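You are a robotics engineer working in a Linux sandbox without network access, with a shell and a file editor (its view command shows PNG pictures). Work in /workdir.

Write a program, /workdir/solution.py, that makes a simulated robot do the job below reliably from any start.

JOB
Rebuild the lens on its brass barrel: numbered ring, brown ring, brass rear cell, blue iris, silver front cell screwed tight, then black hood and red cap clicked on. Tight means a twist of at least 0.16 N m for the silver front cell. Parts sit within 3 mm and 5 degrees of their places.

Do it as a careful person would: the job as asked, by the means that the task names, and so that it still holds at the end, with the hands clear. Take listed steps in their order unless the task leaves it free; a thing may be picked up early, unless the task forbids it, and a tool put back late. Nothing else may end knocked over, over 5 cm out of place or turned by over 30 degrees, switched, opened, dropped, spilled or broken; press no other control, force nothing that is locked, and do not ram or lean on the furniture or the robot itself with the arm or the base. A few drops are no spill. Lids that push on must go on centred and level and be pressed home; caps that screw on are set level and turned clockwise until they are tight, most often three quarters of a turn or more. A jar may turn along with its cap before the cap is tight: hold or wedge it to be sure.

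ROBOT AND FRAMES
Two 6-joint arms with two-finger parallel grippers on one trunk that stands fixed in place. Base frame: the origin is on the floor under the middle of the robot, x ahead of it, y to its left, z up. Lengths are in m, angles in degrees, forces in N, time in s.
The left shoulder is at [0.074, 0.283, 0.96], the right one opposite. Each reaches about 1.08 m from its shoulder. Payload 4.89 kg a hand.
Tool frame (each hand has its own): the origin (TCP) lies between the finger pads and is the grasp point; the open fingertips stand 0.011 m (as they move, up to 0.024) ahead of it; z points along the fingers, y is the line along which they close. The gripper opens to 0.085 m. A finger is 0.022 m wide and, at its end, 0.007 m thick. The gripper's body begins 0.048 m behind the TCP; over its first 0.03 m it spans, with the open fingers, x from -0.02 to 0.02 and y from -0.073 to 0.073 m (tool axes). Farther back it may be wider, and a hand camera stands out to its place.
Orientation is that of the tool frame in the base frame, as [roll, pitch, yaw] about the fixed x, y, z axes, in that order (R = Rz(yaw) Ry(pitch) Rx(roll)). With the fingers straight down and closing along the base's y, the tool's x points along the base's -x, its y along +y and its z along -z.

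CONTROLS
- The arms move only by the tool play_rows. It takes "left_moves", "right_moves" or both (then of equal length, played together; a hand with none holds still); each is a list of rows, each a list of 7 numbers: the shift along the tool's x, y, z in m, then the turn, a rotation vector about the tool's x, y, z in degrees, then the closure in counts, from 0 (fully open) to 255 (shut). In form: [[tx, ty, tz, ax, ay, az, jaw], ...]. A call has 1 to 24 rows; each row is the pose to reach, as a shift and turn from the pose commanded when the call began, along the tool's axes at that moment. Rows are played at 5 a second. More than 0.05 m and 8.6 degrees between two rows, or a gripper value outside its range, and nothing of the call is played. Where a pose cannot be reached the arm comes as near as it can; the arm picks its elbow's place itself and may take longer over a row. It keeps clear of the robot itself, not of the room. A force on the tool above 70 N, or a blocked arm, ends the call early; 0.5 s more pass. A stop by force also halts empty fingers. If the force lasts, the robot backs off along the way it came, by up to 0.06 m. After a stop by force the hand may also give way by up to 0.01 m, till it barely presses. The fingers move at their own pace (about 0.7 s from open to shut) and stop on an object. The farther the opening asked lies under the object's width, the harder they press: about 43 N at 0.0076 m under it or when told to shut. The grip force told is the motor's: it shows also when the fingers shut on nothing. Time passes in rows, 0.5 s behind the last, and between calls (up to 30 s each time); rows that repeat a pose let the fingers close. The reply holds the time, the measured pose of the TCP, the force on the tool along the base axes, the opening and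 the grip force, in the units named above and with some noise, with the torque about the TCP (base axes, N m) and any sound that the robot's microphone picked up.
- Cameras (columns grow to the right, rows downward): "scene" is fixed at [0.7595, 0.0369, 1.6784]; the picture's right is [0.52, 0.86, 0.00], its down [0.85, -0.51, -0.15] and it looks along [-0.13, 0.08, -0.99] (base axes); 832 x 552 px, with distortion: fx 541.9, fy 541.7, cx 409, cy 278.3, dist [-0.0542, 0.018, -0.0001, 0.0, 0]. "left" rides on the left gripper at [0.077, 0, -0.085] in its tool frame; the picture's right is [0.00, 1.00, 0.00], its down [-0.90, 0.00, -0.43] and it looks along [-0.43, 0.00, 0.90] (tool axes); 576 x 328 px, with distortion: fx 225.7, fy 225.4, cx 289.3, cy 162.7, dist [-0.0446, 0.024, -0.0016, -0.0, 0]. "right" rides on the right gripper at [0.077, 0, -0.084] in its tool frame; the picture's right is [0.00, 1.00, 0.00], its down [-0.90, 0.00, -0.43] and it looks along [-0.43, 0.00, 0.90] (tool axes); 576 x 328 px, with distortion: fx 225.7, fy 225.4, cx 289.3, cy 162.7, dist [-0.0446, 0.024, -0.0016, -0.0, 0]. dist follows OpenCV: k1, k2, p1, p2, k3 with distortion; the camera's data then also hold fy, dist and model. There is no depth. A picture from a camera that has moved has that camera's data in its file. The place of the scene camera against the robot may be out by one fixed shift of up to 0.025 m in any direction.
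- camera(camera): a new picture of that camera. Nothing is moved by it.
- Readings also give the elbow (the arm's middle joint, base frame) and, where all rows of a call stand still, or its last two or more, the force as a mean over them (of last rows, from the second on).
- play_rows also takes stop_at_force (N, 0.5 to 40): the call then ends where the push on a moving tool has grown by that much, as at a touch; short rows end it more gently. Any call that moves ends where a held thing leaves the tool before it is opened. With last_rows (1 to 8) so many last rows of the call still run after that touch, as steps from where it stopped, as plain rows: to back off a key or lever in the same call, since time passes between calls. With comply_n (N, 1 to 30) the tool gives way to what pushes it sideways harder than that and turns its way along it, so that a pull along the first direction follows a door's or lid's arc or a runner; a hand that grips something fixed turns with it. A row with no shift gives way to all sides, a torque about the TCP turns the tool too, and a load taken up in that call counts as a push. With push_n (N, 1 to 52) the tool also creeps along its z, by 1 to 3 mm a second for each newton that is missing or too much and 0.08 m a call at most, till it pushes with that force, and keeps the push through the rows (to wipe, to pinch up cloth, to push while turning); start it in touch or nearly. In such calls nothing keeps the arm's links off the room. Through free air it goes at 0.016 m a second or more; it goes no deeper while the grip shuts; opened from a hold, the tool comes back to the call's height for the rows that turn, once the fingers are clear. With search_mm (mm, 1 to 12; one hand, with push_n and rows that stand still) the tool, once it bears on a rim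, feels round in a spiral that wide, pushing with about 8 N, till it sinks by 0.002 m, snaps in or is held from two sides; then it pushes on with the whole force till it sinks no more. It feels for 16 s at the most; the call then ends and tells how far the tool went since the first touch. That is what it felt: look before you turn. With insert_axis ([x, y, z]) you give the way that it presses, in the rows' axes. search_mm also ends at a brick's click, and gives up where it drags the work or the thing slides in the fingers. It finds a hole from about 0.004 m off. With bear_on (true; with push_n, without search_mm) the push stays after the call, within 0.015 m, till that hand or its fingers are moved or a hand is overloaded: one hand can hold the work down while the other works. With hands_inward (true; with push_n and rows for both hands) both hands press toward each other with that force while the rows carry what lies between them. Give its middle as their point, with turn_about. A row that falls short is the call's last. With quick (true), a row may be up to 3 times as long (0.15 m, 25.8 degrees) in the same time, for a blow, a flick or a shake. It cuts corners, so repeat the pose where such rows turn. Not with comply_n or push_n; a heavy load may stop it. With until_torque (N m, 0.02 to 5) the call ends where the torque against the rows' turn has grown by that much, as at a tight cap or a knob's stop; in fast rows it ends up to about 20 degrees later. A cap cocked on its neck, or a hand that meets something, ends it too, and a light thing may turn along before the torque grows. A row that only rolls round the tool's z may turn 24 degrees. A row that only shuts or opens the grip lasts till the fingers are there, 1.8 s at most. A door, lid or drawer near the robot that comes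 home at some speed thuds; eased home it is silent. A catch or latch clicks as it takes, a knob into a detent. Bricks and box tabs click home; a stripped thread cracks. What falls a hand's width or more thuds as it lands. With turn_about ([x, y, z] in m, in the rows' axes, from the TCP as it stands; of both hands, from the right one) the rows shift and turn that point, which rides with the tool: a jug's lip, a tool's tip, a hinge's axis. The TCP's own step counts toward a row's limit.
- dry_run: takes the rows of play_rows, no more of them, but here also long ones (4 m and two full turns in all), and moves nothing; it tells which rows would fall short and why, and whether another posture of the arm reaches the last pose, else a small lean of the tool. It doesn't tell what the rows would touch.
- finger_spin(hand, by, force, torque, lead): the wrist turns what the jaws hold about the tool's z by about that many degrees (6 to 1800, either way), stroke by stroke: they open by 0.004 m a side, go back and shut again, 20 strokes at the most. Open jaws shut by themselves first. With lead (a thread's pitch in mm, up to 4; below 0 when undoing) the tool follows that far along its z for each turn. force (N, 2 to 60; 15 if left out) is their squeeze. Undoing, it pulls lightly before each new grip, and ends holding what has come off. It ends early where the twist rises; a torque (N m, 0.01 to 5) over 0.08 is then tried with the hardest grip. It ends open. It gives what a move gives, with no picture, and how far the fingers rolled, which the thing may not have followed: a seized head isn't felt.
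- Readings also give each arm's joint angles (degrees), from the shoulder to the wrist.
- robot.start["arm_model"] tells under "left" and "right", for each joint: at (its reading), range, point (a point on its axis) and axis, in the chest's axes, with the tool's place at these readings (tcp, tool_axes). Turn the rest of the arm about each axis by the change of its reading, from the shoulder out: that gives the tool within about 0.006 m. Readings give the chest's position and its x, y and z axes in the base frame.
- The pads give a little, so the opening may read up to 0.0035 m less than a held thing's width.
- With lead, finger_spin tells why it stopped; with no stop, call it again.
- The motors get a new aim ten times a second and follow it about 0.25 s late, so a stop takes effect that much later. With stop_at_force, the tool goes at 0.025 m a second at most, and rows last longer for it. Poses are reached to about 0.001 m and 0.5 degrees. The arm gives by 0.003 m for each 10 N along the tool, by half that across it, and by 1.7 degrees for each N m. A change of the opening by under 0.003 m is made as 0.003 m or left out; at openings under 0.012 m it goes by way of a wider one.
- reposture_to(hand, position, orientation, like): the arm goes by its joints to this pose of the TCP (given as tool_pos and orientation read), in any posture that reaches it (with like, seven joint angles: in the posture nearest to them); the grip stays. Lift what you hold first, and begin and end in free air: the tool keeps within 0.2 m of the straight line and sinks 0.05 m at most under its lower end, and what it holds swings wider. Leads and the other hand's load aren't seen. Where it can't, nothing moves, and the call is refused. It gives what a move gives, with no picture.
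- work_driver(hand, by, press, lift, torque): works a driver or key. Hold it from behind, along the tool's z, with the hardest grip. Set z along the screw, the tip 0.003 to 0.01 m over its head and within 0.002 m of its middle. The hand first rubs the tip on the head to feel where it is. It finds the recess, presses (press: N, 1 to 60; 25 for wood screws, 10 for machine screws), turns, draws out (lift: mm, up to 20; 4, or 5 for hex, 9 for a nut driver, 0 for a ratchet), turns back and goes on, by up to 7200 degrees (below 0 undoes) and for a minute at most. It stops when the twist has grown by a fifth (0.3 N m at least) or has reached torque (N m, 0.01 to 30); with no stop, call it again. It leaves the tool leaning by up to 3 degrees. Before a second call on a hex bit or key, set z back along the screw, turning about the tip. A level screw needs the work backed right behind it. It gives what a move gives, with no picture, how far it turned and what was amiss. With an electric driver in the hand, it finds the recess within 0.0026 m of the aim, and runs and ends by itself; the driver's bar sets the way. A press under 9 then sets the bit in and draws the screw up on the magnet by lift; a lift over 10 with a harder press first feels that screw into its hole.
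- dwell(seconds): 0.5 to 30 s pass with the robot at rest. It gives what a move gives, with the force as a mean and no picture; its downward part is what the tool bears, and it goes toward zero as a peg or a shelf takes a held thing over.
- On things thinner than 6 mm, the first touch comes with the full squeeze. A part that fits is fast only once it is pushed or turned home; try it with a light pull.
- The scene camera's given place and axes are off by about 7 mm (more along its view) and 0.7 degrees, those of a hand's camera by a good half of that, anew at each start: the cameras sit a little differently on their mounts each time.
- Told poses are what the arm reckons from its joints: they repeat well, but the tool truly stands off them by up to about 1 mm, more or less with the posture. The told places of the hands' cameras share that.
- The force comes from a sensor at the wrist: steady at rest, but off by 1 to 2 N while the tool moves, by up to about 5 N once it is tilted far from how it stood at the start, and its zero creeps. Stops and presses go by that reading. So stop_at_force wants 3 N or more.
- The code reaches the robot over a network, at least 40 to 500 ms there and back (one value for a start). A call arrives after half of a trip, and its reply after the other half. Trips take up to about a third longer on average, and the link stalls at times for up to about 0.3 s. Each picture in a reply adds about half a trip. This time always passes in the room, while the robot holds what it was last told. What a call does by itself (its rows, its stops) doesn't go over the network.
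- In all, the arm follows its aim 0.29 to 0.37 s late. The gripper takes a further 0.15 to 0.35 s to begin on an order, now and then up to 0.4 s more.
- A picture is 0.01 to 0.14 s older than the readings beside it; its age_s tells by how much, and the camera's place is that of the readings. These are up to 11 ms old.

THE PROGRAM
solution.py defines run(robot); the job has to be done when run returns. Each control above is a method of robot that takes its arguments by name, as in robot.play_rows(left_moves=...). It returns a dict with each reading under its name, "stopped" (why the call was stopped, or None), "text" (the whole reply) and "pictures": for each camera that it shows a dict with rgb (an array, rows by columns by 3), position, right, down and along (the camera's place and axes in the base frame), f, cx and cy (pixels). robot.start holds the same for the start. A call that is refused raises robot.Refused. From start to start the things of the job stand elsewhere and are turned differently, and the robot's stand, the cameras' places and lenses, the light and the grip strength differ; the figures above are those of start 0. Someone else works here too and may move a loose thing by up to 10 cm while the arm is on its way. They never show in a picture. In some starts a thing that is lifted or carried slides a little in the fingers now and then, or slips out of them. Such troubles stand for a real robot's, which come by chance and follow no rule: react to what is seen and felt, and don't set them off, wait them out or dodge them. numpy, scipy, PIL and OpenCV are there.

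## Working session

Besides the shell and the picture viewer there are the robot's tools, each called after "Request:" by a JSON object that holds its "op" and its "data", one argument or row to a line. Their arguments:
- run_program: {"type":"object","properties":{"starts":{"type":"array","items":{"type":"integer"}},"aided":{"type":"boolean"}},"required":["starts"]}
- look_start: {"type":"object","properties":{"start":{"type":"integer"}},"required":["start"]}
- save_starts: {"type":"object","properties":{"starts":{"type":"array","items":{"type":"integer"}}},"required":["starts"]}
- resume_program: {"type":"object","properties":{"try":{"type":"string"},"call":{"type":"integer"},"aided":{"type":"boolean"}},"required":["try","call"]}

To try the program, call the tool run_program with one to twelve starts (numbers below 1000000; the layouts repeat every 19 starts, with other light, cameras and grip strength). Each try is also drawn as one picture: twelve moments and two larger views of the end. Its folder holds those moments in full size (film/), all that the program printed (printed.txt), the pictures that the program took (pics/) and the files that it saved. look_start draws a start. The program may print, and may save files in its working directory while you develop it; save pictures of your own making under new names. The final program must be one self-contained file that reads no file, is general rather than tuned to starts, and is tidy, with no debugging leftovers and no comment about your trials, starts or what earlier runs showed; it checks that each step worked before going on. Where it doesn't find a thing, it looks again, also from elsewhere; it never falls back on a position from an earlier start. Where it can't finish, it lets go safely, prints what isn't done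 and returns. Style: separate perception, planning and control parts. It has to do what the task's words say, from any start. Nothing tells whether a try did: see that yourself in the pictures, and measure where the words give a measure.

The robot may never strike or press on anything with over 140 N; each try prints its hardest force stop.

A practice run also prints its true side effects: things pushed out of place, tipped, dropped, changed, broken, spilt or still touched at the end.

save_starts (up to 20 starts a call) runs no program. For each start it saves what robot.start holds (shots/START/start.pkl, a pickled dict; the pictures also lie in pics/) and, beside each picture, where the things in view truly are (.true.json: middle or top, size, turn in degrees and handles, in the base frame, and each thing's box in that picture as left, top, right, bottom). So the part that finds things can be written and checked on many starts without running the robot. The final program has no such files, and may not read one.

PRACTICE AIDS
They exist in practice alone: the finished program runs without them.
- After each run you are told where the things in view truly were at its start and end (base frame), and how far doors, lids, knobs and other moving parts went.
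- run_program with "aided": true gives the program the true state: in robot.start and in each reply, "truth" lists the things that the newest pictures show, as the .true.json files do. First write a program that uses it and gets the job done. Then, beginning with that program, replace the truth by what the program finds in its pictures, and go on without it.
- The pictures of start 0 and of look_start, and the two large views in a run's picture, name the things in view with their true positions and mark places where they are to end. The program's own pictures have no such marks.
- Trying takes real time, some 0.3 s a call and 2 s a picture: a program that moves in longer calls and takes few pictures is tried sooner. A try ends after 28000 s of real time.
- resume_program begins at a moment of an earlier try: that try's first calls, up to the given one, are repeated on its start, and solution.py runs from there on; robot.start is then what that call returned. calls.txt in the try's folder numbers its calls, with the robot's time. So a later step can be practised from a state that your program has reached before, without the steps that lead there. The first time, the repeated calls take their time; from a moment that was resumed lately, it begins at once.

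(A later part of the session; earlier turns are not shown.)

Request:
{"op": "run_program", "data": {
  "starts": [19,24,25,27,29,30,34,36,37,42],
  "aided": true
}}

```text
start 19: the program ran to its end; ended at 722 s after 328 calls; force stops 0; side effects: ol aperture on the floor; picture: runs/017_start19/film.png
truly, at the start (base frame, m): numbered aperture ring middle [0.711, 0.03, 0.746], turned -18.0 degrees; brown focus ring middle [0.872, 0.069, 0.75], turned -27.0 degrees; brass rear cell middle [0.898, -0.02, 0.749], turned -135.0 degrees; blue iris middle [0.546, 0.147, 0.747], turned -65.0 degrees; silver front cell middle [0.643, 0.249, 0.755], turned -147.0 degrees; short black hood middle [0.802, -0.058, 0.752], turned -38.0 degrees; red slip cap middle [0.745, 0.222, 0.746], turned -57.0 degrees; drying dish middle [0.799, 0.333, 0.761], turned -45.0 degrees; silica gel jar lid middle [0.926, 0.474, 0.84], turned -30.0 degrees
truly, at the end (base frame, m): numbered aperture ring middle [1.82, -2.27, 0.028], turned 92.0 degrees; brown focus ring middle [0.872, 0.069, 0.75], turned -27.0 degrees; brass rear cell middle [0.898, -0.02, 0.749], turned -135.0 degrees; blue iris middle [0.546, 0.147, 0.747], turned -65.0 degrees; silver front cell middle [0.643, 0.249, 0.755], turned -147.0 degrees; short black hood middle [0.802, -0.058, 0.752], turned -38.0 degrees; red slip cap middle [0.745, 0.222, 0.746], turned -57.0 degrees; drying dish middle [0.799, 0.333, 0.761], turned -45.0 degrees
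truly, parts that move: lens cleaner pump head slides from 0 (shut) to 5 (open) mm: -0 at the start, -0 to -0 on the way, -0 at the end; bench scale tare button slides from 0 (shut) to 2 (open) mm: -0 at the start, -0 to -0 on the way, -0 at the end; grey filter case lid turns from 0 (shut) to 125 (open) degrees: -0 at the start, -0 to -0 on the way, -0 at the end
INJECT carry 9 10
numbered ring: it slipped out of the fingers
numbered ring: it was not found on the bench
numbered ring: it was not found on the bench
numbered ring: it was not found on the bench
numbered ring: it was not found on the bench
numbered ring: it was not found on the bench
numbered ring: it was not found on the bench
numbered ring: it was not found on the bench
numbered ring: it was not found on the bench
numbered ring: it was not found on the bench
Not done: numbered ring, brown ring, brass rear cell, blue iris, silver front cell, black hood, red cap

start 24: the program ran to its end; ended at 807 s after 329 calls; force stops 0; side effects: none; picture: runs/017_start24/film.png
truly, at the start (base frame, m): numbered aperture ring middle [0.57, -0.013, 0.746], turned -59.0 degrees; brown focus ring middle [0.637, -0.11, 0.75], turned -66.0 degrees; brass rear cell middle [0.769, -0.124, 0.749], turned -81.0 degrees; blue iris middle [0.491, 0.022, 0.747], turned -72.0 degrees; silver front cell middle [0.562, 0.115, 0.755], turned -29.0 degrees; short black hood middle [0.807, -0.185, 0.752], turned -36.0 degrees; red slip cap middle [0.629, 0.052, 0.746], turned -50.0 degrees; drying dish middle [0.728, 0.191, 0.761], turned -45.0 degrees; silica gel jar lid middle [0.856, 0.332, 0.84], turned -30.0 degrees; silica gel jar middle [0.856, 0.332, 0.792], turned -30.0 degrees
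truly, at the end (base frame, m): numbered aperture ring middle [0.714, -0.028, 0.766], turned -84.0 degrees; brown focus ring middle [0.714, -0.029, 0.782], turned -105.0 degrees; brass rear cell middle [0.714, -0.028, 0.801], turned -29.0 degrees; silver front cell middle [0.714, -0.028, 0.807], turned -94.0 degrees; short black hood middle [0.714, -0.028, 0.827], turned -4.0 degrees; red slip cap middle [0.714, -0.028, 0.836], turned -44.0 degrees; silica gel jar lid middle [0.856, 0.332, 0.84], turned -30.0 degrees
truly, parts that move: lens cleaner pump head slides from 0 (shut) to 5 (open) mm: -0 at the start, -0 to -0 on the way, -0 at the end; grey filter case lid turns from 0 (shut) to 125 (open) degrees: -0 at the start, -0 to -0 on the way, -0 at the end; bench scale tare button slides from 0 (shut) to 2 (open) mm: -0 at the start, -0 to -0 on the way, -0 at the end
INJECT unseen numbered ring
INJECT carry 1 6
numbered ring: it slipped out of the fingers (injected)
INJECT lift 1 5
silver front cell: it slipped out of the fingers (injected)
INJECT end 8 8
black hood: it slipped out of the fingers (injected)
black hood: it was not found on the bench
The lens is rebuilt.

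start 25: the program ran to its end; ended at 785 s after 349 calls; force stops 0; side effects: none; picture: runs/017_start25/film.png
truly, at the start (base frame, m): numbered aperture ring middle [0.589, 0.012, 0.746], turned -34.0 degrees; brown focus ring middle [0.877, -0.064, 0.75], turned -24.0 degrees; brass rear cell middle [0.877, -0.164, 0.749], turned -48.0 degrees; blue iris middle [0.54, 0.087, 0.747], turned -40.0 degrees; silver front cell middle [0.638, 0.181, 0.755], turned -52.0 degrees; short black hood middle [0.767, -0.142, 0.752], turned -73.0 degrees; red slip cap middle [0.67, 0.101, 0.746], turned -32.0 degrees; drying dish middle [0.764, 0.227, 0.761], turned -45.0 degrees; silica gel jar lid middle [0.891, 0.368, 0.84], turned -30.0 degrees; silica gel jar middle [0.891, 0.368, 0.792], turned -30.0 degrees
truly, at the end (base frame, m): numbered aperture ring middle [0.75, 0.007, 0.766], turned -10.0 degrees; brown focus ring middle [0.749, 0.007, 0.782], turned -57.0 degrees; silver front cell middle [0.75, 0.007, 0.807], turned 9.0 degrees; short black hood middle [0.75, 0.007, 0.827], turned -34.0 degrees; red slip cap middle [0.75, 0.007, 0.836], turned 7.0 degrees
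truly, parts that move: lens cleaner pump head slides from 0 (shut) to 5 (open) mm: -0 at the start, -0 to -0 on the way, -0 at the end; grey filter case lid turns from 0 (shut) to 125 (open) degrees: -0 at the start, -0 to -0 on the way, -0 at the end; bench scale tare button slides from 0 (shut) to 2 (open) mm: -0 at the start, -0 to -0 on the way, -0 at the end
INJECT unseen blue iris
INJECT carry 1 7
numbered ring: it slipped out of the fingers (injected)
INJECT lift 3 4
brown ring: it slipped out of the fingers (injected)
INJECT carry 1 9
brass rear cell: it slipped out of the fingers (injected)
The lens is rebuilt.

start 27: the program ran to its end; ended at 712 s after 310 calls; force stops 0; side effects: none; picture: runs/017_start27/film.png
truly, at the start (base frame, m): numbered aperture ring middle [0.567, 0.015, 0.746], turned -52.0 degrees; brown focus ring middle [0.664, -0.033, 0.75], turned -104.0 degrees; brass rear cell middle [0.82, -0.216, 0.749], turned -50.0 degrees; blue iris middle [0.57, 0.109, 0.747], turned -23.0 degrees; silver front cell middle [0.597, 0.188, 0.755], turned -47.0 degrees; short black hood middle [0.772, -0.082, 0.752], turned -8.0 degrees; red slip cap middle [0.656, 0.126, 0.746], turned -52.0 degrees; drying dish middle [0.728, 0.262, 0.761], turned -45.0 degrees; silica gel jar lid middle [0.856, 0.403, 0.84], turned -30.0 degrees; silica gel jar middle [0.856, 0.403, 0.792], turned -30.0 degrees
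truly, at the end (base frame, m): numbered aperture ring middle [0.714, 0.043, 0.766], turned -21.0 degrees; brown focus ring middle [0.714, 0.042, 0.782], turned 160.0 degrees; silver front cell middle [0.714, 0.042, 0.807], turned -103.0 degrees; short black hood middle [0.714, 0.042, 0.827], turned 2.0 degrees; red slip cap middle [0.714, 0.042, 0.836], turned -11.0 degrees; silica gel jar lid middle [0.856, 0.403, 0.84], turned -30.0 degrees; drying dish middle [0.728, 0.262, 0.761], turned -45.0 degrees
truly, parts that move: lens cleaner pump head slides from 0 (shut) to 5 (open) mm: -0 at the start, -0 to -0 on the way, -0 at the end
INJECT carry 5 6
numbered ring: it slipped out of the fingers (injected)
numbered ring: it was not found on the bench
INJECT lift 3 5
blue iris: it slipped out of the fingers (injected)
The lens is rebuilt.

start 29: the program ran to its end; ended at 1404 s after 544 calls; force stops 0; side effects: none; picture: runs/017_start29/film.png
truly, at the start (base frame, m): numbered aperture ring middle [0.709, -0.063, 0.746], turned -57.0 degrees; brown focus ring middle [0.872, -0.034, 0.75], turned -35.0 degrees; brass rear cell middle [0.939, -0.13, 0.749], turned -14.0 degrees; blue iris middle [0.637, 0.034, 0.747], turned 39.0 degrees; silver front cell middle [0.635, 0.173, 0.755], turned 12.0 degrees; short black hood middle [0.839, -0.14, 0.752], turned -58.0 degrees; red slip cap middle [0.756, 0.127, 0.746], turned -15.0 degrees; drying dish middle [0.799, 0.262, 0.761], turned -45.0 degrees
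truly, at the end (base frame, m): numbered aperture ring middle [0.785, 0.042, 0.766], turned -165.0 degrees; brown focus ring middle [0.785, 0.043, 0.782], turned -30.0 degrees; silver front cell middle [0.785, 0.042, 0.807], turned -29.0 degrees; short black hood middle [0.785, 0.042, 0.827], turned -53.0 degrees; red slip cap middle [0.785, 0.042, 0.836], turned 68.0 degrees
truly, parts that move: lens cleaner pump head slides from 0 (shut) to 5 (open) mm: -0 at the start, -0 to -0 on the way, -0 at the end; grey filter case lid turns from 0 (shut) to 125 (open) degrees: -0 at the start, -0 to -0 on the way, -0 at the end
numbered ring: it is no longer where it was seen
INJECT end 8 8
numbered ring: it slipped out of the fingers (injected)
numbered ring: it was not found on the bench
INJECT flip
numbered ring: it is upside down
numbered ring: it is upside down
INJECT lift 2 4
brown ring: it slipped out of the fingers (injected)
INJECT lift 3 5
blue iris: it slipped out of the fingers (injected)
INJECT lift 4 5
silver front cell: it slipped out of the fingers (injected)
The lens is rebuilt.

start 30: the program ran to its end; ended at 940 s after 373 calls; force stops 0; side effects: none; picture: runs/017_start30/film.png
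truly, at the start (base frame, m): numbered aperture ring middle [0.582, -0.042, 0.746], turned -131.0 degrees; brown focus ring middle [0.822, -0.138, 0.75], turned -42.0 degrees; brass rear cell middle [0.807, -0.221, 0.749], turned -175.0 degrees; blue iris middle [0.544, 0.019, 0.747], turned -22.0 degrees; silver front cell middle [0.604, 0.153, 0.755], turned -34.0 degrees; short black hood middle [0.646, -0.136, 0.752], turned -20.0 degrees; red slip cap middle [0.643, 0.081, 0.746], turned 133.0 degrees; silica gel jar lid middle [0.856, 0.332, 0.84], turned -30.0 degrees; drying dish middle [0.728, 0.191, 0.761], turned -45.0 degrees; silica gel jar middle [0.856, 0.332, 0.792], turned -30.0 degrees
truly, at the end (base frame, m): numbered aperture ring middle [0.714, -0.028, 0.766], turned -101.0 degrees; brown focus ring middle [0.714, -0.028, 0.782], turned -21.0 degrees; brass rear cell middle [0.714, -0.028, 0.801], turned 176.0 degrees; silver front cell middle [0.714, -0.028, 0.807], turned -65.0 degrees; short black hood middle [0.714, -0.028, 0.827], turned -13.0 degrees; red slip cap middle [0.714, -0.028, 0.836], turned 82.0 degrees; silica gel jar lid middle [0.856, 0.332, 0.84], turned -30.0 degrees
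truly, parts that move: lens cleaner pump head slides from 0 (shut) to 5 (open) mm: -0 at the start, -0 to -0 on the way, -0 at the end; grey filter case lid turns from 0 (shut) to 125 (open) degrees: -0 at the start, -0 to -0 on the way, -0 at the end; bench scale tare button slides from 0 (shut) to 2 (open) mm: -0 at the start, -0 to -0 on the way, -0 at the end
INJECT unseen numbered ring
INJECT end 6 6
numbered ring: it slipped out of the fingers (injected)
numbered ring: it was not found on the bench
INJECT lift 1 4
brass rear cell: it slipped out of the fingers (injected)
silver front cell: it slipped out of the fingers
INJECT carry 5 7
red cap: it slipped out of the fingers (injected)
red cap: it was not found on the bench
The lens is rebuilt.

start 34: the program ran to its end; ended at 966 s after 406 calls; force stops 0; side effects: none; picture: runs/017_start34/film.png
truly, at the start (base frame, m): numbered aperture ring middle [0.616, 0.105, 0.746], turned -101.0 degrees; brown focus ring middle [0.781, -0.124, 0.75], turned -123.0 degrees; brass rear cell middle [0.584, -0.176, 0.749], turned -64.0 degrees; blue iris middle [0.665, 0.191, 0.747], turned -87.0 degrees; silver front cell middle [0.741, 0.206, 0.755], turned 54.0 degrees; short black hood middle [0.666, -0.12, 0.752], turned 24.0 degrees; red slip cap middle [0.7, 0.121, 0.746], turned 9.0 degrees; dust brush middle [0.85, -0.32, 0.756], turned -78.0 degrees; lens cloth middle [0.915, -0.052, 0.743], its own corners [[0.816, 0.027, 0.744], [0.835, -0.15, 0.743], [1.013, -0.132, 0.745], [0.995, 0.046, 0.743]], 100% lying open; drying dish middle [0.9, 0.17, 0.761], turned -90.0 degrees
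truly, at the end (base frame, m): numbered aperture ring middle [0.735, 0.025, 0.766], turned -96.0 degrees; brown focus ring middle [0.735, 0.025, 0.782], turned -85.0 degrees; silver front cell middle [0.735, 0.025, 0.807], turned 10.0 degrees; short black hood middle [0.735, 0.025, 0.827], turned 62.0 degrees; red slip cap middle [0.735, 0.025, 0.836], turned 16.0 degrees
truly, parts that move: bench scale tare button slides from 0 (shut) to 2 (open) mm: -0 at the start, -0 to -0 on the way, -0 at the end; grey filter case lid turns from 0 (shut) to 125 (open) degrees: -0 at the start, -0 to -0 on the way, -0 at the end
INJECT unseen brown ring
INJECT carry 5 7
brown ring: it slipped out of the fingers (injected)
INJECT end 10 11
brass rear cell: it slipped out of the fingers (injected)
brass rear cell: it was not found on the bench
INJECT carry 5 8
blue iris: it slipped out of the fingers (injected)
The lens is rebuilt.

start 36: the program ran to its end; ended at 1092 s after 436 calls; force stops 0; side effects: none; picture: runs/017_start36/film.png
truly, at the start (base frame, m): numbered aperture ring middle [0.697, -0.012, 0.746], turned -100.0 degrees; brown focus ring middle [0.825, -0.149, 0.75], turned -110.0 degrees; brass rear cell middle [0.836, -0.221, 0.749], turned -71.0 degrees; blue iris middle [0.701, 0.135, 0.747], turned -76.0 degrees; silver front cell middle [0.836, 0.173, 0.755], turned -109.0 degrees; short black hood middle [0.67, -0.141, 0.752], turned 14.0 degrees; red slip cap middle [0.788, 0.085, 0.746], turned -111.0 degrees; dust brush middle [0.9, -0.37, 0.756], turned -78.0 degrees
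truly, at the end (base frame, m): numbered aperture ring middle [0.785, -0.025, 0.766], turned 110.0 degrees; brown focus ring middle [0.785, -0.025, 0.782], turned -149.0 degrees; silver front cell middle [0.785, -0.025, 0.807], turned -155.0 degrees; short black hood middle [0.785, -0.025, 0.827], turned 35.0 degrees; red slip cap middle [0.785, -0.025, 0.836], turned -74.0 degrees
truly, parts that move: lens cleaner pump head slides from 0 (shut) to 5 (open) mm: -0 at the start, -0 to -0 on the way, -0 at the end; grey filter case lid turns from 0 (shut) to 125 (open) degrees: -0 at the start, -0 to -0 on the way, -0 at the end
survey: INJECT barrel not in scene
INJECT unseen brass rear cell
INJECT unseen blue iris
INJECT unseen silver front cell
INJECT carry 1 4
numbered ring: it slipped out of the fingers (injected)
INJECT carry 4 6
brown ring: it slipped out of the fingers (injected)
INJECT carry 1 8
brass rear cell: it slipped out of the fingers (injected)
The lens is rebuilt.

start 37: the program ran to its end; ended at 1384 s after 536 calls; force stops 0; side effects: none; picture: runs/017_start37/film.png
truly, at the start (base frame, m): numbered aperture ring middle [0.718, 0.119, 0.746], turned -71.0 degrees; brown focus ring middle [0.78, 0.01, 0.75], turned 150.0 degrees; brass rear cell middle [0.847, -0.082, 0.749], turned -148.0 degrees; blue iris middle [0.612, 0.139, 0.747], turned -58.0 degrees; silver front cell middle [0.728, 0.247, 0.755], turned -36.0 degrees; short black hood middle [0.967, 0.035, 0.752], turned -66.0 degrees; red slip cap middle [0.8, 0.203, 0.746], turned 36.0 degrees; drying dish middle [0.87, 0.332, 0.761], turned -45.0 degrees
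truly, at the end (base frame, m): numbered aperture ring middle [0.856, 0.113, 0.766], turned -130.0 degrees; brown focus ring middle [0.855, 0.113, 0.782], turned -162.0 degrees; silver front cell middle [0.856, 0.113, 0.807], turned -10.0 degrees; short black hood middle [0.856, 0.113, 0.827], turned -47.0 degrees; red slip cap middle [0.856, 0.113, 0.836], turned 39.0 degrees
truly, parts that move: grey filter case lid turns from 0 (shut) to 125 (open) degrees: -0 at the start, -0 to -0 on the way, -0 at the end
survey: INJECT barrel not in scene
INJECT unseen black hood
INJECT carry 2 6
numbered ring: it slipped out of the fingers (injected)
INJECT flip
numbered ring: it is upside down
numbered ring: it is upside down
INJECT carry 3 10
blue iris: it slipped out of the fingers (injected)
The lens is rebuilt.

start 42: the program ran to its end; ended at 1004 s after 438 calls; force stops 0; side effects: none; picture: runs/017_start42/film.png
truly, at the start (base frame, m): numbered aperture ring middle [0.744, 0.082, 0.746], turned 161.0 degrees; brown focus ring middle [0.811, 0.009, 0.75], turned -60.0 degrees; brass rear cell middle [1.05, -0.13, 0.749], turned 54.0 degrees; blue iris middle [0.66, 0.143, 0.747], turned -40.0 degrees; silver front cell middle [0.705, 0.256, 0.755], turned 20.0 degrees; short black hood middle [0.952, 0.066, 0.752], turned 92.0 degrees; red slip cap middle [0.806, 0.233, 0.746], turned -41.0 degrees; drying dish middle [0.87, 0.333, 0.761], turned -45.0 degrees
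truly, at the end (base frame, m): 
truly, parts that move: lens cleaner pump head slides from 0 (shut) to 5 (open) mm: -0 at the start, -0 to -0 on the way, -0 at the end; bench scale tare button slides from 0 (shut) to 2 (open) mm: -0 at the start, -0 to -0 on the way, -0 at the end
survey: INJECT barrel not in scene
INJECT unseen numbered ring
INJECT unseen blue iris
INJECT unseen red cap
INJECT carry 3 5
numbered ring: it slipped out of the fingers (injected)
INJECT carry 5 8
brown ring: it slipped out of the fingers (injected)
INJECT carry 1 12
brass rear cell: it slipped out of the fingers (injected)
The lens is rebuilt.
```

View /workdir/runs/017_start42/film.png

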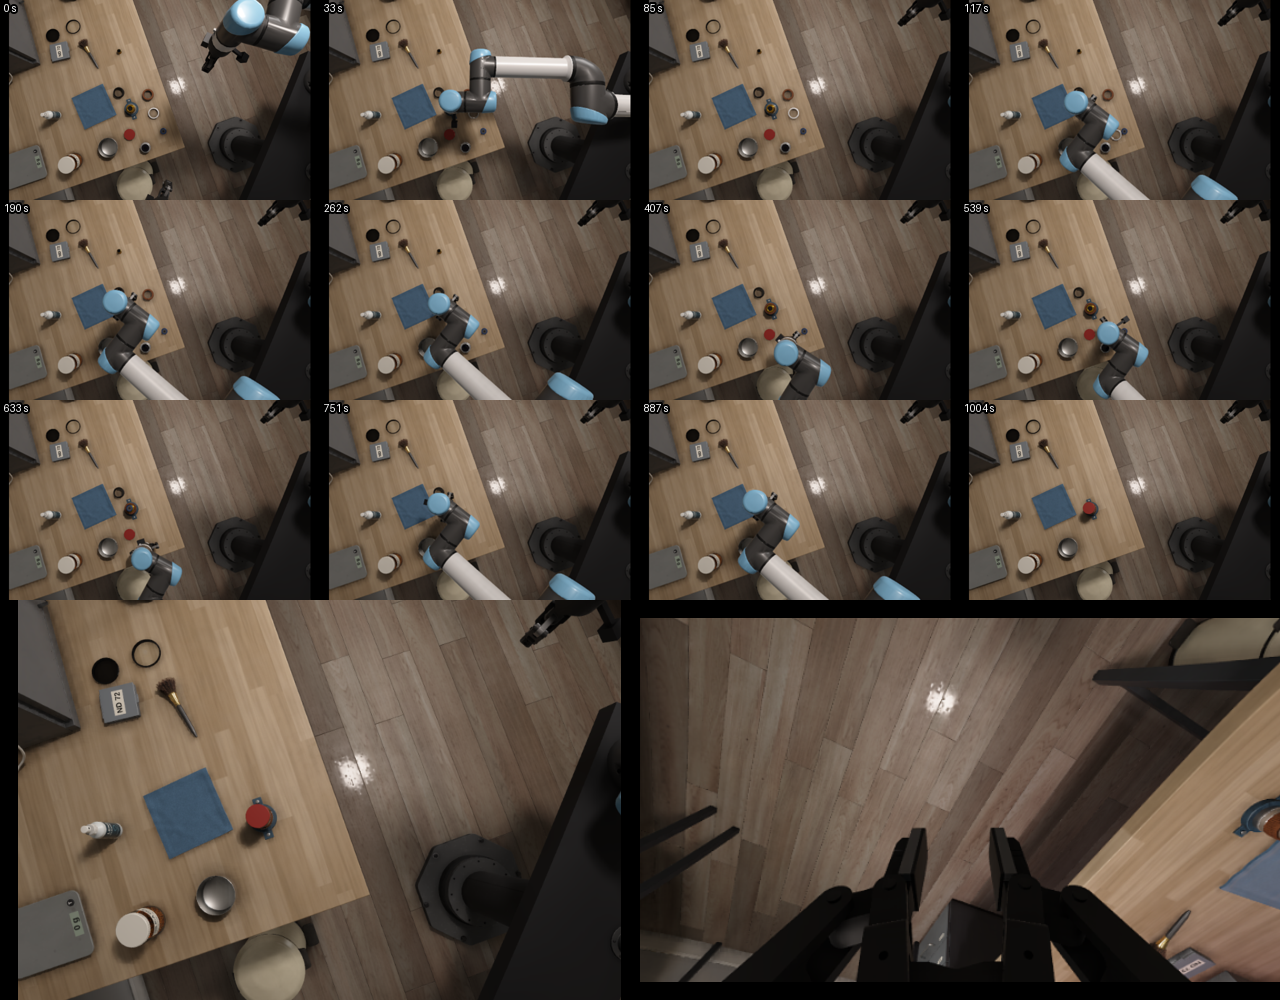

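```bash
cd /workdir; grep -h 'knurl_is_up' runs/017_*/log.txt | sed 's/.*= \([A-Za-z]*\) .*tilt/\1/' | sort | uniq -c; grep -h '< find_slide' runs/017_*/log.txt | sed -e 's/.*find_slide (\([a-z ]*\), *\[\(.*\)\]) = \([-0-9.e]*\) .*z \[\([0-9.]*\).*tilt/\1;\2;\3;\4;/' | awk -F';' '{split($2,a,","); d=$4*1000-a[3]; if ($3!=0 || d>2 || d<-2) print $1,"seen",$3*1000,"true",d,"tilt",$5}'; grep -c search_mm runs/01[67]_*/log.txt | sed 's/runs\/\(...\)_start\(.*\)\/log.txt/\1.\2/' | tr '\n' ' '; python3 -m pyflakes solution.py 2>&1 | head -5; awk 'length>120{print FILENAME": "FNR": "length}' src/*.py
```

```text
     10 False 0
      2 True 180
brass rear cell seen -7 true -5.93 tilt  1
brass rear cell seen 0 true -81.13 tilt  0
blue iris seen 0 true -99.43 tilt  0
silver front cell seen 0 true -101.43 tilt  0
black hood seen 0 true -110.03 tilt  0
red cap seen 0 true -127.73 tilt  0
016.1:3 016.12:0 016.13:0 016.14:0 016.15:0 016.16:0 016.17:1 016.2:1 016.3:1 016.4:2 016.7:0 016.9:3 017.19:0 017.24:0 017.25:2 017.27:4 017.29:3 017.30:2 017.34:1 017.36:3 017.37:1 017.42:0 
python3.13: No module named pyflakes
src/a_model.py: 207: 125
src/c_planning.py: 134: 121
src/d_control.py: 279: 124
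```

```bash
cd /workdir && ls && cat build.sh && wc -l src/*.py && cat src/a_model.py
```

```text
build.sh
dev
pics
runs
shots
solution.py
src
src_v1
start0
#!/bin/bash
# build.sh [dev]
cd /workdir
python3 - "$@" <<'P'
import sys
s="\n\n\n".join(open(f'src/{n}.py').read().strip('\n') for n in ('a_model','b_perception','b2_fallen','c_planning','d_control'))+"\n"
if sys.argv[1:]: s+=open('dev/wrap.py').read()+"".join(open(f).read() for f in sys.argv[2:])
open('solution.py','w').write(s); compile(s,'solution.py','exec'); print(len(s.split('\n')),'lines')
P
  236 src/a_model.py
  144 src/b2_fallen.py
  247 src/b_perception.py
  270 src/c_planning.py
  609 src/d_control.py
 1506 total
"""Rebuild a lens on its brass barrel.

The arm that reaches the barrel best calibrates its camera on it and fits the
parts with its fingers straight down.  What lies beyond its reach is first
fetched nearer.  Lengths are in m and angles in degrees.
"""
from contextlib import suppress
from dataclasses import dataclass, replace
from functools import cached_property, lru_cache
from itertools import product

import cv2
import numpy as np
from scipy.optimize import least_squares
from scipy.spatial.transform import Rotation

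MM = 0.001
UP = np.array([0.0, 0.0, 1.0])
BENCH_Z = 0.74  # nominal height of the bench; the real one is felt for
YAWS = range(0, 360, 15)


def sind(angle):
    return np.sin(np.radians(angle))


def cosd(angle):
    return np.cos(np.radians(angle))


def circle(radius, height, angles):
    """Points of level circles about the z axis, at angles in radians."""
    return np.stack(np.broadcast_arrays(radius * np.cos(angles), radius * np.sin(angles), height), -1)


# ---------------------------------------------------------------------------
# The things of the job
# ---------------------------------------------------------------------------

@dataclass(frozen=True)
class Rim:
    """A circular edge (mm), the arc of it that shows (0 faces the camera), and its kind."""
    radius: float
    height: float
    arc: tuple = (-180, 180)
    dark_inside: bool = False


@dataclass(frozen=True)
class Colour:
    """Bounds of a tone against that of the wood."""
    light: tuple = (-9, 9)
    red: tuple = (-9, 9)
    yellow: tuple = (-9, 9)

    def fits(self, tones):
        low, high = np.transpose([self.light, self.red, self.yellow])
        return ((tones >= low) & (tones <= high)).all(-1)


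@dataclass(frozen=True)
class Zone:
    """A flat ring (mm) and its colour."""
    inner: float
    outer: float
    height: float
    colour: Colour


@dataclass(frozen=True)
class Shape:
    """A round thing.

    Rims and zones tell how it looks when upright; the first `top_rims` rims lie in its top.
    For any other way of resting there are its section (corners as radius and height in mm,
    from below round the outside to the top), its colour, and the radius of the window
    in its top that has another colour.  A reversible one looks the same either way up,
    but for the knurl, if any, that runs round its foot with so many `teeth`.
    """
    name: str
    radius: float
    height: float
    rims: tuple
    top_rims: int
    zones: tuple
    section: tuple = ()
    colour: Colour = Colour()
    window: float = 0
    reversible: bool = False
    teeth: int = 0

    def middle_height(self, lean):
        """How high its middle is when it touches the bench with its axis leaning."""
        radii, heights = np.transpose(self.section) * MM if self.section else (self.radius, np.array([0, self.height]))
        return np.max(radii * abs(sind(lean)) + (self.height / 2 - heights) * cosd(lean))


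@dataclass(frozen=True)
class Placing:
    """How a thing rests: upright (lean 0), on its side (90), upside down (180) or propped in between.

    `spot` is the point of the bench under its middle.  Its top leans away from the direction `yaw`.
    """
    spot: np.ndarray
    lean: float = 0
    yaw: float = 0

    @staticmethod
    def along(spot, axis):
        x, y, z = axis
        return Placing(spot, np.degrees(np.arctan2(np.hypot(x, y), z)), np.degrees(np.arctan2(-y, -x)))

    @cached_property
    def axes(self):
        return Rotation.from_euler("yz", [-self.lean, self.yaw], degrees=True).as_matrix()

    @property
    def settled(self):
        """How it comes to rest without a prop."""
        return replace(self, lean=90 * round(self.lean / 90))

    @property
    def propped(self):
        return abs(self.lean - self.settled.lean) > 7

    @property
    def on_side(self):
        return abs(self.settled.lean) == 90

    def middle(self, shape):
        return self.spot + UP * shape.middle_height(self.lean)

    def foot(self, shape):
        return self.middle(shape) - self.axes[:, 2] * shape.height / 2

    def outline(self, shape, margin=0.0):
        """Points that wrap the thing."""
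        angles = np.radians(np.arange(0, 360, 15))
        ends = [circle(shape.radius + margin, end * (shape.height / 2 + margin), angles) for end in (-1, 1)]
        return self.middle(shape) + np.vstack(ends) @ self.axes.T

    def variants(self):
        """Every pair of lean and yaw that tells the settled placing."""
        lean = self.settled.lean
        if self.on_side:
            return [(lean, self.yaw), (-lean, self.yaw + 180)]
        return list(product(sorted({lean, -lean}), YAWS))


@dataclass(frozen=True)
class Part:
    """A shape and how it goes on; heights are those of its foot over the bench."""
    shape: Shape
    entry: float           # where it meets the barrel or the parts on it
    rest: float            # where it comes to rest when merely set on
    seat: float            # where it ends
    grip_above: float      # the fingertips stay so far over its foot
    feel_gap: float        # opening at which the fingertips bear on its top
    fixing: str = "loose"  # or "screw", "click"
    ledge: tuple = ()      # for a click: the height on it where shut fingers push, and their gap

    @property
    def name(self):
        return self.shape.name


FAR, NEAR = (95, 265), (-55, 55)
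SILVER = Colour(light=(-0.6, 9), red=(-0.24, -0.03), yellow=(-0.30, -0.04))

BARREL = Shape(
    "brass barrel", 36 * MM, 60 * MM,
    (Rim(11.48, 58.8, dark_inside=True), Rim(15.85, 59.9, (115, 245)), Rim(27.0, 19.4, (-70, 70))), 1,
    (Zone(0, 9, 59, Colour(light=(-9, -0.3))),
     Zone(12.5, 15, 60, Colour(red=(-0.15, 0.25), yellow=(0.15, 9))),
     Zone(29.5, 34, 12, Colour(red=(-9, -0.12), yellow=(-9, -0.12)))))

NUMBERED_RING = Shape(
    "numbered ring", 28 * MM, 12 * MM,
    (Rim(22.2, 12), Rim(27.3, 12, FAR)), 2,
    (Zone(23.2, 26.2, 12, SILVER), Zone(0, 16, 12, Colour(red=(-0.15, 0.08), yellow=(-0.14, 0.1)))),
    ((22.2, 0), (27.5, 0), (27.5, 12), (22.2, 12), (22.2, 0)), SILVER, reversible=True, teeth=72)

BROWN_RING = Shape(
    "brown ring", 28 * MM, 20 * MM,
    (Rim(20.3, 20), Rim(27.9, 20, FAR), Rim(28.1, 0.6, NEAR)), 2,
    (Zone(21.5, 26.5, 20, Colour(red=(0.1, 0.45), yellow=(-0.02, 0.3))),),
    ((20.3, 0), (28, 0), (28, 20), (20.3, 20), (20.3, 0)),
    Colour(red=(0.1, 0.5), yellow=(-0.05, 0.35)), reversible=True)

REAR_CELL = Shape(
    "brass rear cell", 11 * MM, 19 * MM,
    (Rim(9.4, 19, dark_inside=True), Rim(11.2, 0.8, NEAR)), 1,
    (Zone(9.9, 10.9, 18.5, Colour(red=(-0.08, 0.25), yellow=(0.0, 9))),
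     Zone(0, 7.5, 19, Colour(red=(-0.2, 0.1), yellow=(-0.3, 0.15)))),
    ((0, 0), (11, 0), (11, 18.5), (9.4, 19), (0, 19)), Colour(red=(-0.2, 0.4), yellow=(0.38, 9)), 9.4)

IRIS = Shape(
    "blue iris", 15.5 * MM, 14 * MM,
    (Rim(11.3, 14.3), Rim(15.5, 13.4, FAR), Rim(4.7, 14.3, dark_inside=True), Rim(15.3, 0.4, NEAR)), 2,
    (Zone(12, 14.8, 14, Colour(red=(-9, -0.08), yellow=(-9, -0.24))),),
    ((0, 11.5), (11.5, 11.5), (11.5, 0), (15.5, 0), (15.5, 14), (11.3, 14), (4.7, 14), (0, 14)),
    Colour(red=(-9, -0.15), yellow=(-9, -0.32)), 11.3)

FRONT_CELL = Shape(
    "silver front cell", 26 * MM, 30.5 * MM,
    (Rim(19.3, 30.6, dark_inside=True),), 1,
    (Zone(20, 21.6, 30.3, replace(SILVER, light=(-9, 9))), Zone(0, 17, 30.5, Colour(red=(-0.22, 0.0), yellow=(-0.5, -0.1)))),
    ((0, 23), (16.5, 23), (16.5, 0), (26, 0), (26, 21), (22.5, 22), (22.5, 30.3), (19.3, 30.5), (0, 30.5)),
    SILVER, 19.3)

HOOD = Shape(
    "black hood", 27.3 * MM, 24 * MM,
    (Rim(25.0, 23.8, FAR), Rim(27.1, 0.3, (-70, 70))), 1,
    (Zone(23.7, 24.7, 24, Colour(light=(-9, -0.45), red=(-0.16, 0.05), yellow=(-0.2, 0.05))),),
    ((23, 0), (27.2, 0), (27.2, 17), (25, 17), (25, 24), (23, 24), (23, 0)),
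    Colour(light=(-9, -0.45), red=(-0.25, 0.02), yellow=(-0.3, 0.02)))

CAP = Shape(
    "red cap", 27.8 * MM, 11.4 * MM,
    (Rim(27.7, 11.1, FAR), Rim(27.7, 0.2, (-70, 70))), 1,
    (Zone(0, 25, 11.4, Colour(red=(0.2, 9), yellow=(-0.25, -0.02))),),
    ((0, 9.4), (25.2, 9.4), (25.2, 0), (27.7, 0), (27.7, 11.4), (0, 11.4)),
    Colour(red=(0.15, 9), yellow=(-0.3, 0.04)))

PARTS = (
    Part(NUMBERED_RING, entry=32 * MM, rest=20 * MM, seat=20 * MM, grip_above=1 * MM, feel_gap=46 * MM),
    Part(BROWN_RING, entry=52 * MM, rest=32 * MM, seat=32 * MM, grip_above=2 * MM, feel_gap=42 * MM),
    Part(REAR_CELL, entry=60 * MM, rest=52 * MM, seat=52 * MM, grip_above=9.5 * MM, feel_gap=17 * MM),
    Part(IRIS, entry=71 * MM, rest=60 * MM, seat=60 * MM, grip_above=1.5 * MM, feel_gap=22 * MM),
    Part(FRONT_CELL, entry=74 * MM, rest=55 * MM, seat=52 * MM, grip_above=2 * MM, feel_gap=39 * MM,
         fixing="screw"),
    Part(HOOD, entry=82.5 * MM, rest=75.5 * MM, seat=74.3 * MM, grip_above=2 * MM, feel_gap=42 * MM,
         fixing="click", ledge=(17 * MM, 50 * MM)),
    Part(CAP, entry=98.3 * MM, rest=92 * MM, seat=90.5 * MM, grip_above=1 * MM, feel_gap=42 * MM,
         fixing="click", ledge=(11.4 * MM, 0)),
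)
```

```bash
cd /workdir && cat src/b_perception.py
```

```text
# ---------------------------------------------------------------------------
# Perception
# ---------------------------------------------------------------------------

def remap(image, pixels):
    """Bilinear samples of an image at an array (a, b, 2) of pixels."""
    return cv2.remap(image, pixels.astype(np.float32), None, cv2.INTER_LINEAR,
                     borderMode=cv2.BORDER_REPLICATE)


def edge_field(image, crest=1):
    """Per pixel a complex number: its size (0 to 1) tells an edge, its angle is twice that of the normal.

    An edge counts fully only where it is the strongest in a square of `crest` px.
    """
    dx, dy = (cv2.Sobel(image, cv2.CV_32F, *order) / 8 for order in ((1, 0), (0, 1)))
    energy = cv2.dilate((dx * dx + dy * dy).sum(2), np.ones((crest, crest), np.uint8))
    return ((dx + 1j * dy) ** 2).sum(2) / (energy + 0.025 ** 2)


def level_grid(span, cell):
    """Level offsets (rows, columns, 3) that cover a square of `span` to each side."""
    steps = np.arange(-int(span / cell), int(span / cell) + 1) * cell
    return np.stack(np.broadcast_arrays(steps[None], steps[:, None], 0.0), -1)


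def peaks_of(score, grid, least, apart, count):
    """The highest peaks of a score, each with its point of the grid."""
    rows, columns = np.nonzero((score > least) & (score >= cv2.dilate(score, np.ones((apart, apart)))))
    order = np.argsort(-score[rows, columns])[:count]
    return [(float(score[i, j]), grid[i, j]) for i, j in zip(rows[order], columns[order])]


class View:
    """A picture with its camera.  `mount` shifts and turns the camera in its own axes."""

    def __init__(self, picture, mount=np.zeros(6)):
        u, _, vt = np.linalg.svd(np.column_stack([picture[k] for k in ("right", "down", "along")]))
        self.told = np.array(picture["position"], float), u @ vt
        self.focal = np.array([picture["f"], picture.get("fy", picture["f"])])
        self.middle = np.array([picture["cx"], picture["cy"]])
        self.dist = np.array(picture.get("dist", np.zeros(5)), float)
        self.size = np.array(picture["rgb"].shape[1::-1])
        self.log = np.log(cv2.GaussianBlur(picture["rgb"].astype(np.float32), (0, 0), 0.6) + 12)
        red, green, blue = cv2.split(self.log)
        self.tone = cv2.merge([(red + green + blue) / 3, red - green, green - blue])
        self.wood = self._wood_tone()
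        self.remount(mount)

    def _wood_tone(self):
        tones = cv2.blur(self.tone, (5, 5))[::4, ::4].reshape(-1, 3)
        warm = tones[(tones[:, 0] > 3.8) & (np.abs(tones[:, 1:] - 0.22) < 0.19).all(1)]
        if len(warm) < 50:
            return np.median(tones, 0)
        return np.median(warm[warm[:, 0] >= np.median(warm[:, 0])], 0)

    def remount(self, mount):
        position, axes = self.told
        self.position = position + axes @ mount[:3]
        self.axes = axes @ Rotation.from_rotvec(mount[3:]).as_matrix()

    def project(self, points):
        local = (points - self.position) @ self.axes
        x, y = (np.clip(local[..., i] / np.maximum(local[..., 2], 1e-3), -2, 2) for i in (0, 1))
        k1, k2, p1, p2, k3 = self.dist
        r2 = x * x + y * y
        gain = 1 + r2 * (k1 + r2 * (k2 + r2 * k3))
        bent = np.stack([x * gain + 2 * p1 * x * y + p2 * (r2 + 2 * x * x),
                         y * gain + 2 * p2 * x * y + p1 * (r2 + 2 * y * y)], -1)
        return bent * self.focal + self.middle

    def shows(self, pixels):
        return ((pixels >= 1) & (pixels <= self.size - 2)).all(-1)

    def hull(self, points):
        """The polygon of pixels that a cloud of points covers."""
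        return cv2.convexHull(np.round(self.project(points)).astype(np.int32))

    def bearing(self, point):
        """The direction from a point to the camera, seen from above (radians)."""
        return np.arctan2(self.position[1] - point[1], self.position[0] - point[0])

    def tones(self, foot, inner, outer, height):
        """The tones (light, red, yellow) on a level ring round an upright axis."""
        ring = circle(np.linspace(inner, outer, 5)[:, None], height, np.radians(np.arange(0, 360, 7.5)))
        pixels = self.project(foot + ring)
        return remap(self.tone, pixels)[self.shows(pixels)]


def rim_points(shape, bearing, spacing=5):
    """Points on the rims that show, paired with points just beyond (2, n, 3), and which are dark inside."""
    arcs = [(rim, bearing + np.radians(np.arange(*rim.arc, spacing))) for rim in shape.rims]
    points = [np.concatenate([circle(rim.radius, rim.height, angles + step) for rim, angles in arcs])
              for step in (0, 0.01)]
    return np.array(points) * MM, np.concatenate([np.full(len(angles), rim.dark_inside) for rim, angles in arcs])


def find_edges(view, curve, dark_inside, reach):
    """The strongest edges within `reach` px across a curve: places, normals and strengths."""
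    along = curve[1] - curve[0]
    along /= np.linalg.norm(along, axis=1, keepdims=True) + 1e-9
    across = along[:, ::-1] * [-1, 1]
    offsets = np.arange(-reach - 1, reach + 1.01, 0.25)
    lines = curve[0][:, None] + offsets[:, None] * across[:, None]
    profile = sum(np.exp(remap(view.log, lines + k * along[:, None]) / 2) for k in (-1, 0, 1)) / 3
    change = profile[:, 4:] - profile[:, :-4]
    fitting = ~dark_inside[:, None] | (change.sum(2) > 0)
    slope = cv2.GaussianBlur(np.linalg.norm(change, axis=2) * fitting, (5, 1), 1)
    offsets = offsets[2:-2]
    best = np.argmax(slope * np.exp(-0.5 * (offsets / reach) ** 2), 1).clip(1, len(offsets) - 2)
    before, peak, after = (slope[np.arange(len(best)), best + k] for k in (-1, 0, 1))
    shift = (0.5 * (before - after) / np.minimum(before - 2 * peak + after, -1e-6)).clip(-1, 1)
    places = curve[0] + (offsets[best] + 0.25 * shift)[:, None] * across
    return places, across, np.minimum(peak / 0.5, 1) * view.shows(places)


def fit_curves(views, curves, dark_inside, spread, reaches=(3, 2, 1.5)):
    """Find the x, near zero within `spread`, that lays curves(x) on the edges of the views."""
    spread = np.asarray(spread, float)
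    scaled = np.zeros(len(spread))

    def misses(values):
        return np.concatenate([((curve[0] - places) * across).sum(1)
                               for curve, (places, across, _) in zip(curves(values * spread), edges)])

    for reach in reaches:
        edges = [find_edges(view, curve, dark_inside, reach) for view, curve in zip(views, curves(scaled * spread))]
        weights = np.concatenate([edge[2] for edge in edges])
        scaled = least_squares(lambda values: np.r_[misses(values) * weights, 0.3 * values], scaled,
                               loss="cauchy", f_scale=0.15 * reach, max_nfev=10).x
    return scaled * spread, float(np.mean(weights * (np.abs(misses(scaled)) < 0.8)))


def fit_shape(view, shape, foot, spread):
    """Refine the foot of an upright thing, off by about `spread`; also gives how well its rims match."""
    points, dark_inside = rim_points(shape, view.bearing(foot))
    shift, match = fit_curves([view], lambda x: [view.project(foot + x + points)], dark_inside, spread)
    return foot + shift, match


def has_colours(view, shape, foot):
    """Whether the colours at a place are those of the shape."""
    around = view.tones(foot, shape.radius + 8 * MM, shape.radius + 22 * MM, shape.height)
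    if len(around) < 60:
        return False
    wooden = around[(np.abs(around[:, 1:] - view.wood[1:]) < 0.12).all(1) & (around[:, 0] > 3.4)]
    wood = np.median(wooden, 0) if len(wooden) > 40 else view.wood
    for zone in shape.zones:
        tones = view.tones(foot, zone.inner * MM, zone.outer * MM, zone.height * MM)
        if len(tones) < 120 or not zone.colour.fits(np.median(tones, 0) - wood):
            return False
    return True


def circle_peaks(view, shape, centre, span, count):
    """Places within `span` of `centre`, level with it, where edges run round like the top rims."""
    rims = shape.rims[:shape.top_rims]
    top = centre + UP * rims[0].height * MM
    cell = np.clip(np.linalg.norm(top - view.position) / view.focal[0], 0.6 * MM, 1.2 * MM)
    radii = [rim.radius * MM / cell for rim in rims]
    margin = int(max(radii)) + 3
    grid = level_grid(span + margin * cell, cell)
    pixels = view.project(top + grid)
    edges = edge_field(remap(view.log, pixels)) * view.shows(pixels)
    y, x = np.mgrid[-margin:margin + 1, -margin:margin + 1]
    rings = [np.exp(-0.5 * ((np.hypot(x, y) - radius) / 0.6) ** 2) for radius in radii]
    kernel = np.mean([ring / ring.sum() for ring in rings], 0) * np.exp(2j * np.arctan2(y, x))
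    score = cv2.filter2D(edges.real, -1, kernel.real) + cv2.filter2D(edges.imag, -1, kernel.imag)
    score[np.linalg.norm(grid, axis=2) > span] = 0
    return peaks_of(score, centre + grid, 0.3, 5, count)


def find_shape(view, shape, centre, span, spread=(5 * MM, 5 * MM, 0), not_at=None):
    """The foot of an upright shape within `span` of `centre`, or None."""
    peaks = [(score, foot) for score, foot in circle_peaks(view, shape, centre, span, 40)
             if (not_at is None or np.linalg.norm((foot - not_at)[:2]) > 50 * MM)
             and has_colours(view, shape, foot)]
    fits = [(score, *fit_shape(view, shape, foot, spread)) for score, foot in peaks[:4]]
    fits = [(score + match / 2, foot) for score, foot, match in fits if match > 0.35 and score + match / 2 > 0.85]
    return max(fits, key=lambda fit: fit[0])[1] if fits else None


def calibrate(views, foot):
    """From views of the barrel: its foot, the camera's mount and how well they fit."""
    models, feet = [], []
    for view in views:
        seen = find_shape(view, BARREL, foot, 20 * MM, spread=(5 * MM,) * 3)
        if seen is not None:
            points, dark_inside = rim_points(BARREL, view.bearing(foot))
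            models.append((view, points))
            feet.append(seen)
    if len(models) < 4:
        return foot, np.zeros(6), 0.0
    targets = [view.project(place + points[0]) for (view, points), place in zip(models, feet)]
    spread = np.array([20 * MM] * 2 + [4 * MM, 4 * MM, 7 * MM] + [np.radians(0.5)] * 3)

    def curves(x):
        for view, _ in models:
            view.remount(x[2:])
        return [view.project(foot + [x[0], x[1], 0] + points) for view, points in models]

    def rough_misses(values):
        misses = [(curve[0] - target).ravel() for curve, target in zip(curves(values * spread), targets)]
        return np.concatenate(misses + [values])

    rough = least_squares(rough_misses, np.zeros(8), loss="soft_l1").x * spread
    fine, match = fit_curves([view for view, _ in models], lambda x: curves(rough + x), dark_inside, spread)
    x = rough + fine
    return foot + [x[0], x[1], 0], x[2:], match


class Clutter:
    """Where a view shows something else than bare wood."""

    def __init__(self, view):
        tone = cv2.GaussianBlur(view.tone, (0, 0), 1.2)
        slope = np.hypot(*(cv2.Sobel(tone[..., 0], cv2.CV_32F, *order) / 8 for order in ((1, 0), (0, 1))))
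        tint = np.abs(tone[..., 1:] - view.wood[1:] - [0.02, 0.03]).max(2)
        self.view = view
        self.busy = ((slope > 0.07) | (tint > 0.13) | (tone[..., 0] < 3.3)).astype(np.float32)

    def without(self, shape, placing):
        """Leave out a thing whose place is known."""
        cv2.fillConvexPoly(self.busy, self.view.hull(placing.outline(shape, 4 * MM)), 0)
        return self

    def news(self, before, shape, last_placing, centre, span):
        """Spots where a shape may be, the likeliest first: where it last was, or where the view has changed."""
        view = self.view
        change = cv2.GaussianBlur(view.tone - before.tone, (0, 0), 1)
        change = (np.abs(change - np.median(change, (0, 1))).max(2) > 0.1).astype(np.float32)
        if last_placing:
            cv2.fillConvexPoly(change, view.hull(last_placing.outline(shape, 4 * MM)), 1)
        weights = self.busy * change * (0.5 + shape.colour.fits(view.tone - view.wood).astype(np.float32))
        cell = 2 * MM
        grid = level_grid(span, cell)
        pixels = view.project(centre + UP * shape.radius / 2 + grid)
        plan = remap(weights, pixels) * view.shows(pixels)
        near, far = (cv2.GaussianBlur(plan, (0, 0), size * shape.radius / cell) for size in (0.8, 2.5))
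        score = (near - far) * (np.linalg.norm(grid, axis=2) < span)
        return [spot for _, spot in peaks_of(score, centre + grid, 0.03, 21, 3)]

    def at(self, points):
        """Per point of the bench: 1 if it is taken, 0 if it is free, NaN if it doesn't show."""
        pixels = self.view.project(points)
        column, row = np.clip(np.round(pixels), 0, self.view.size - 1).astype(int).T
        return np.where(self.view.shows(pixels), self.busy[row, column], np.nan)
```

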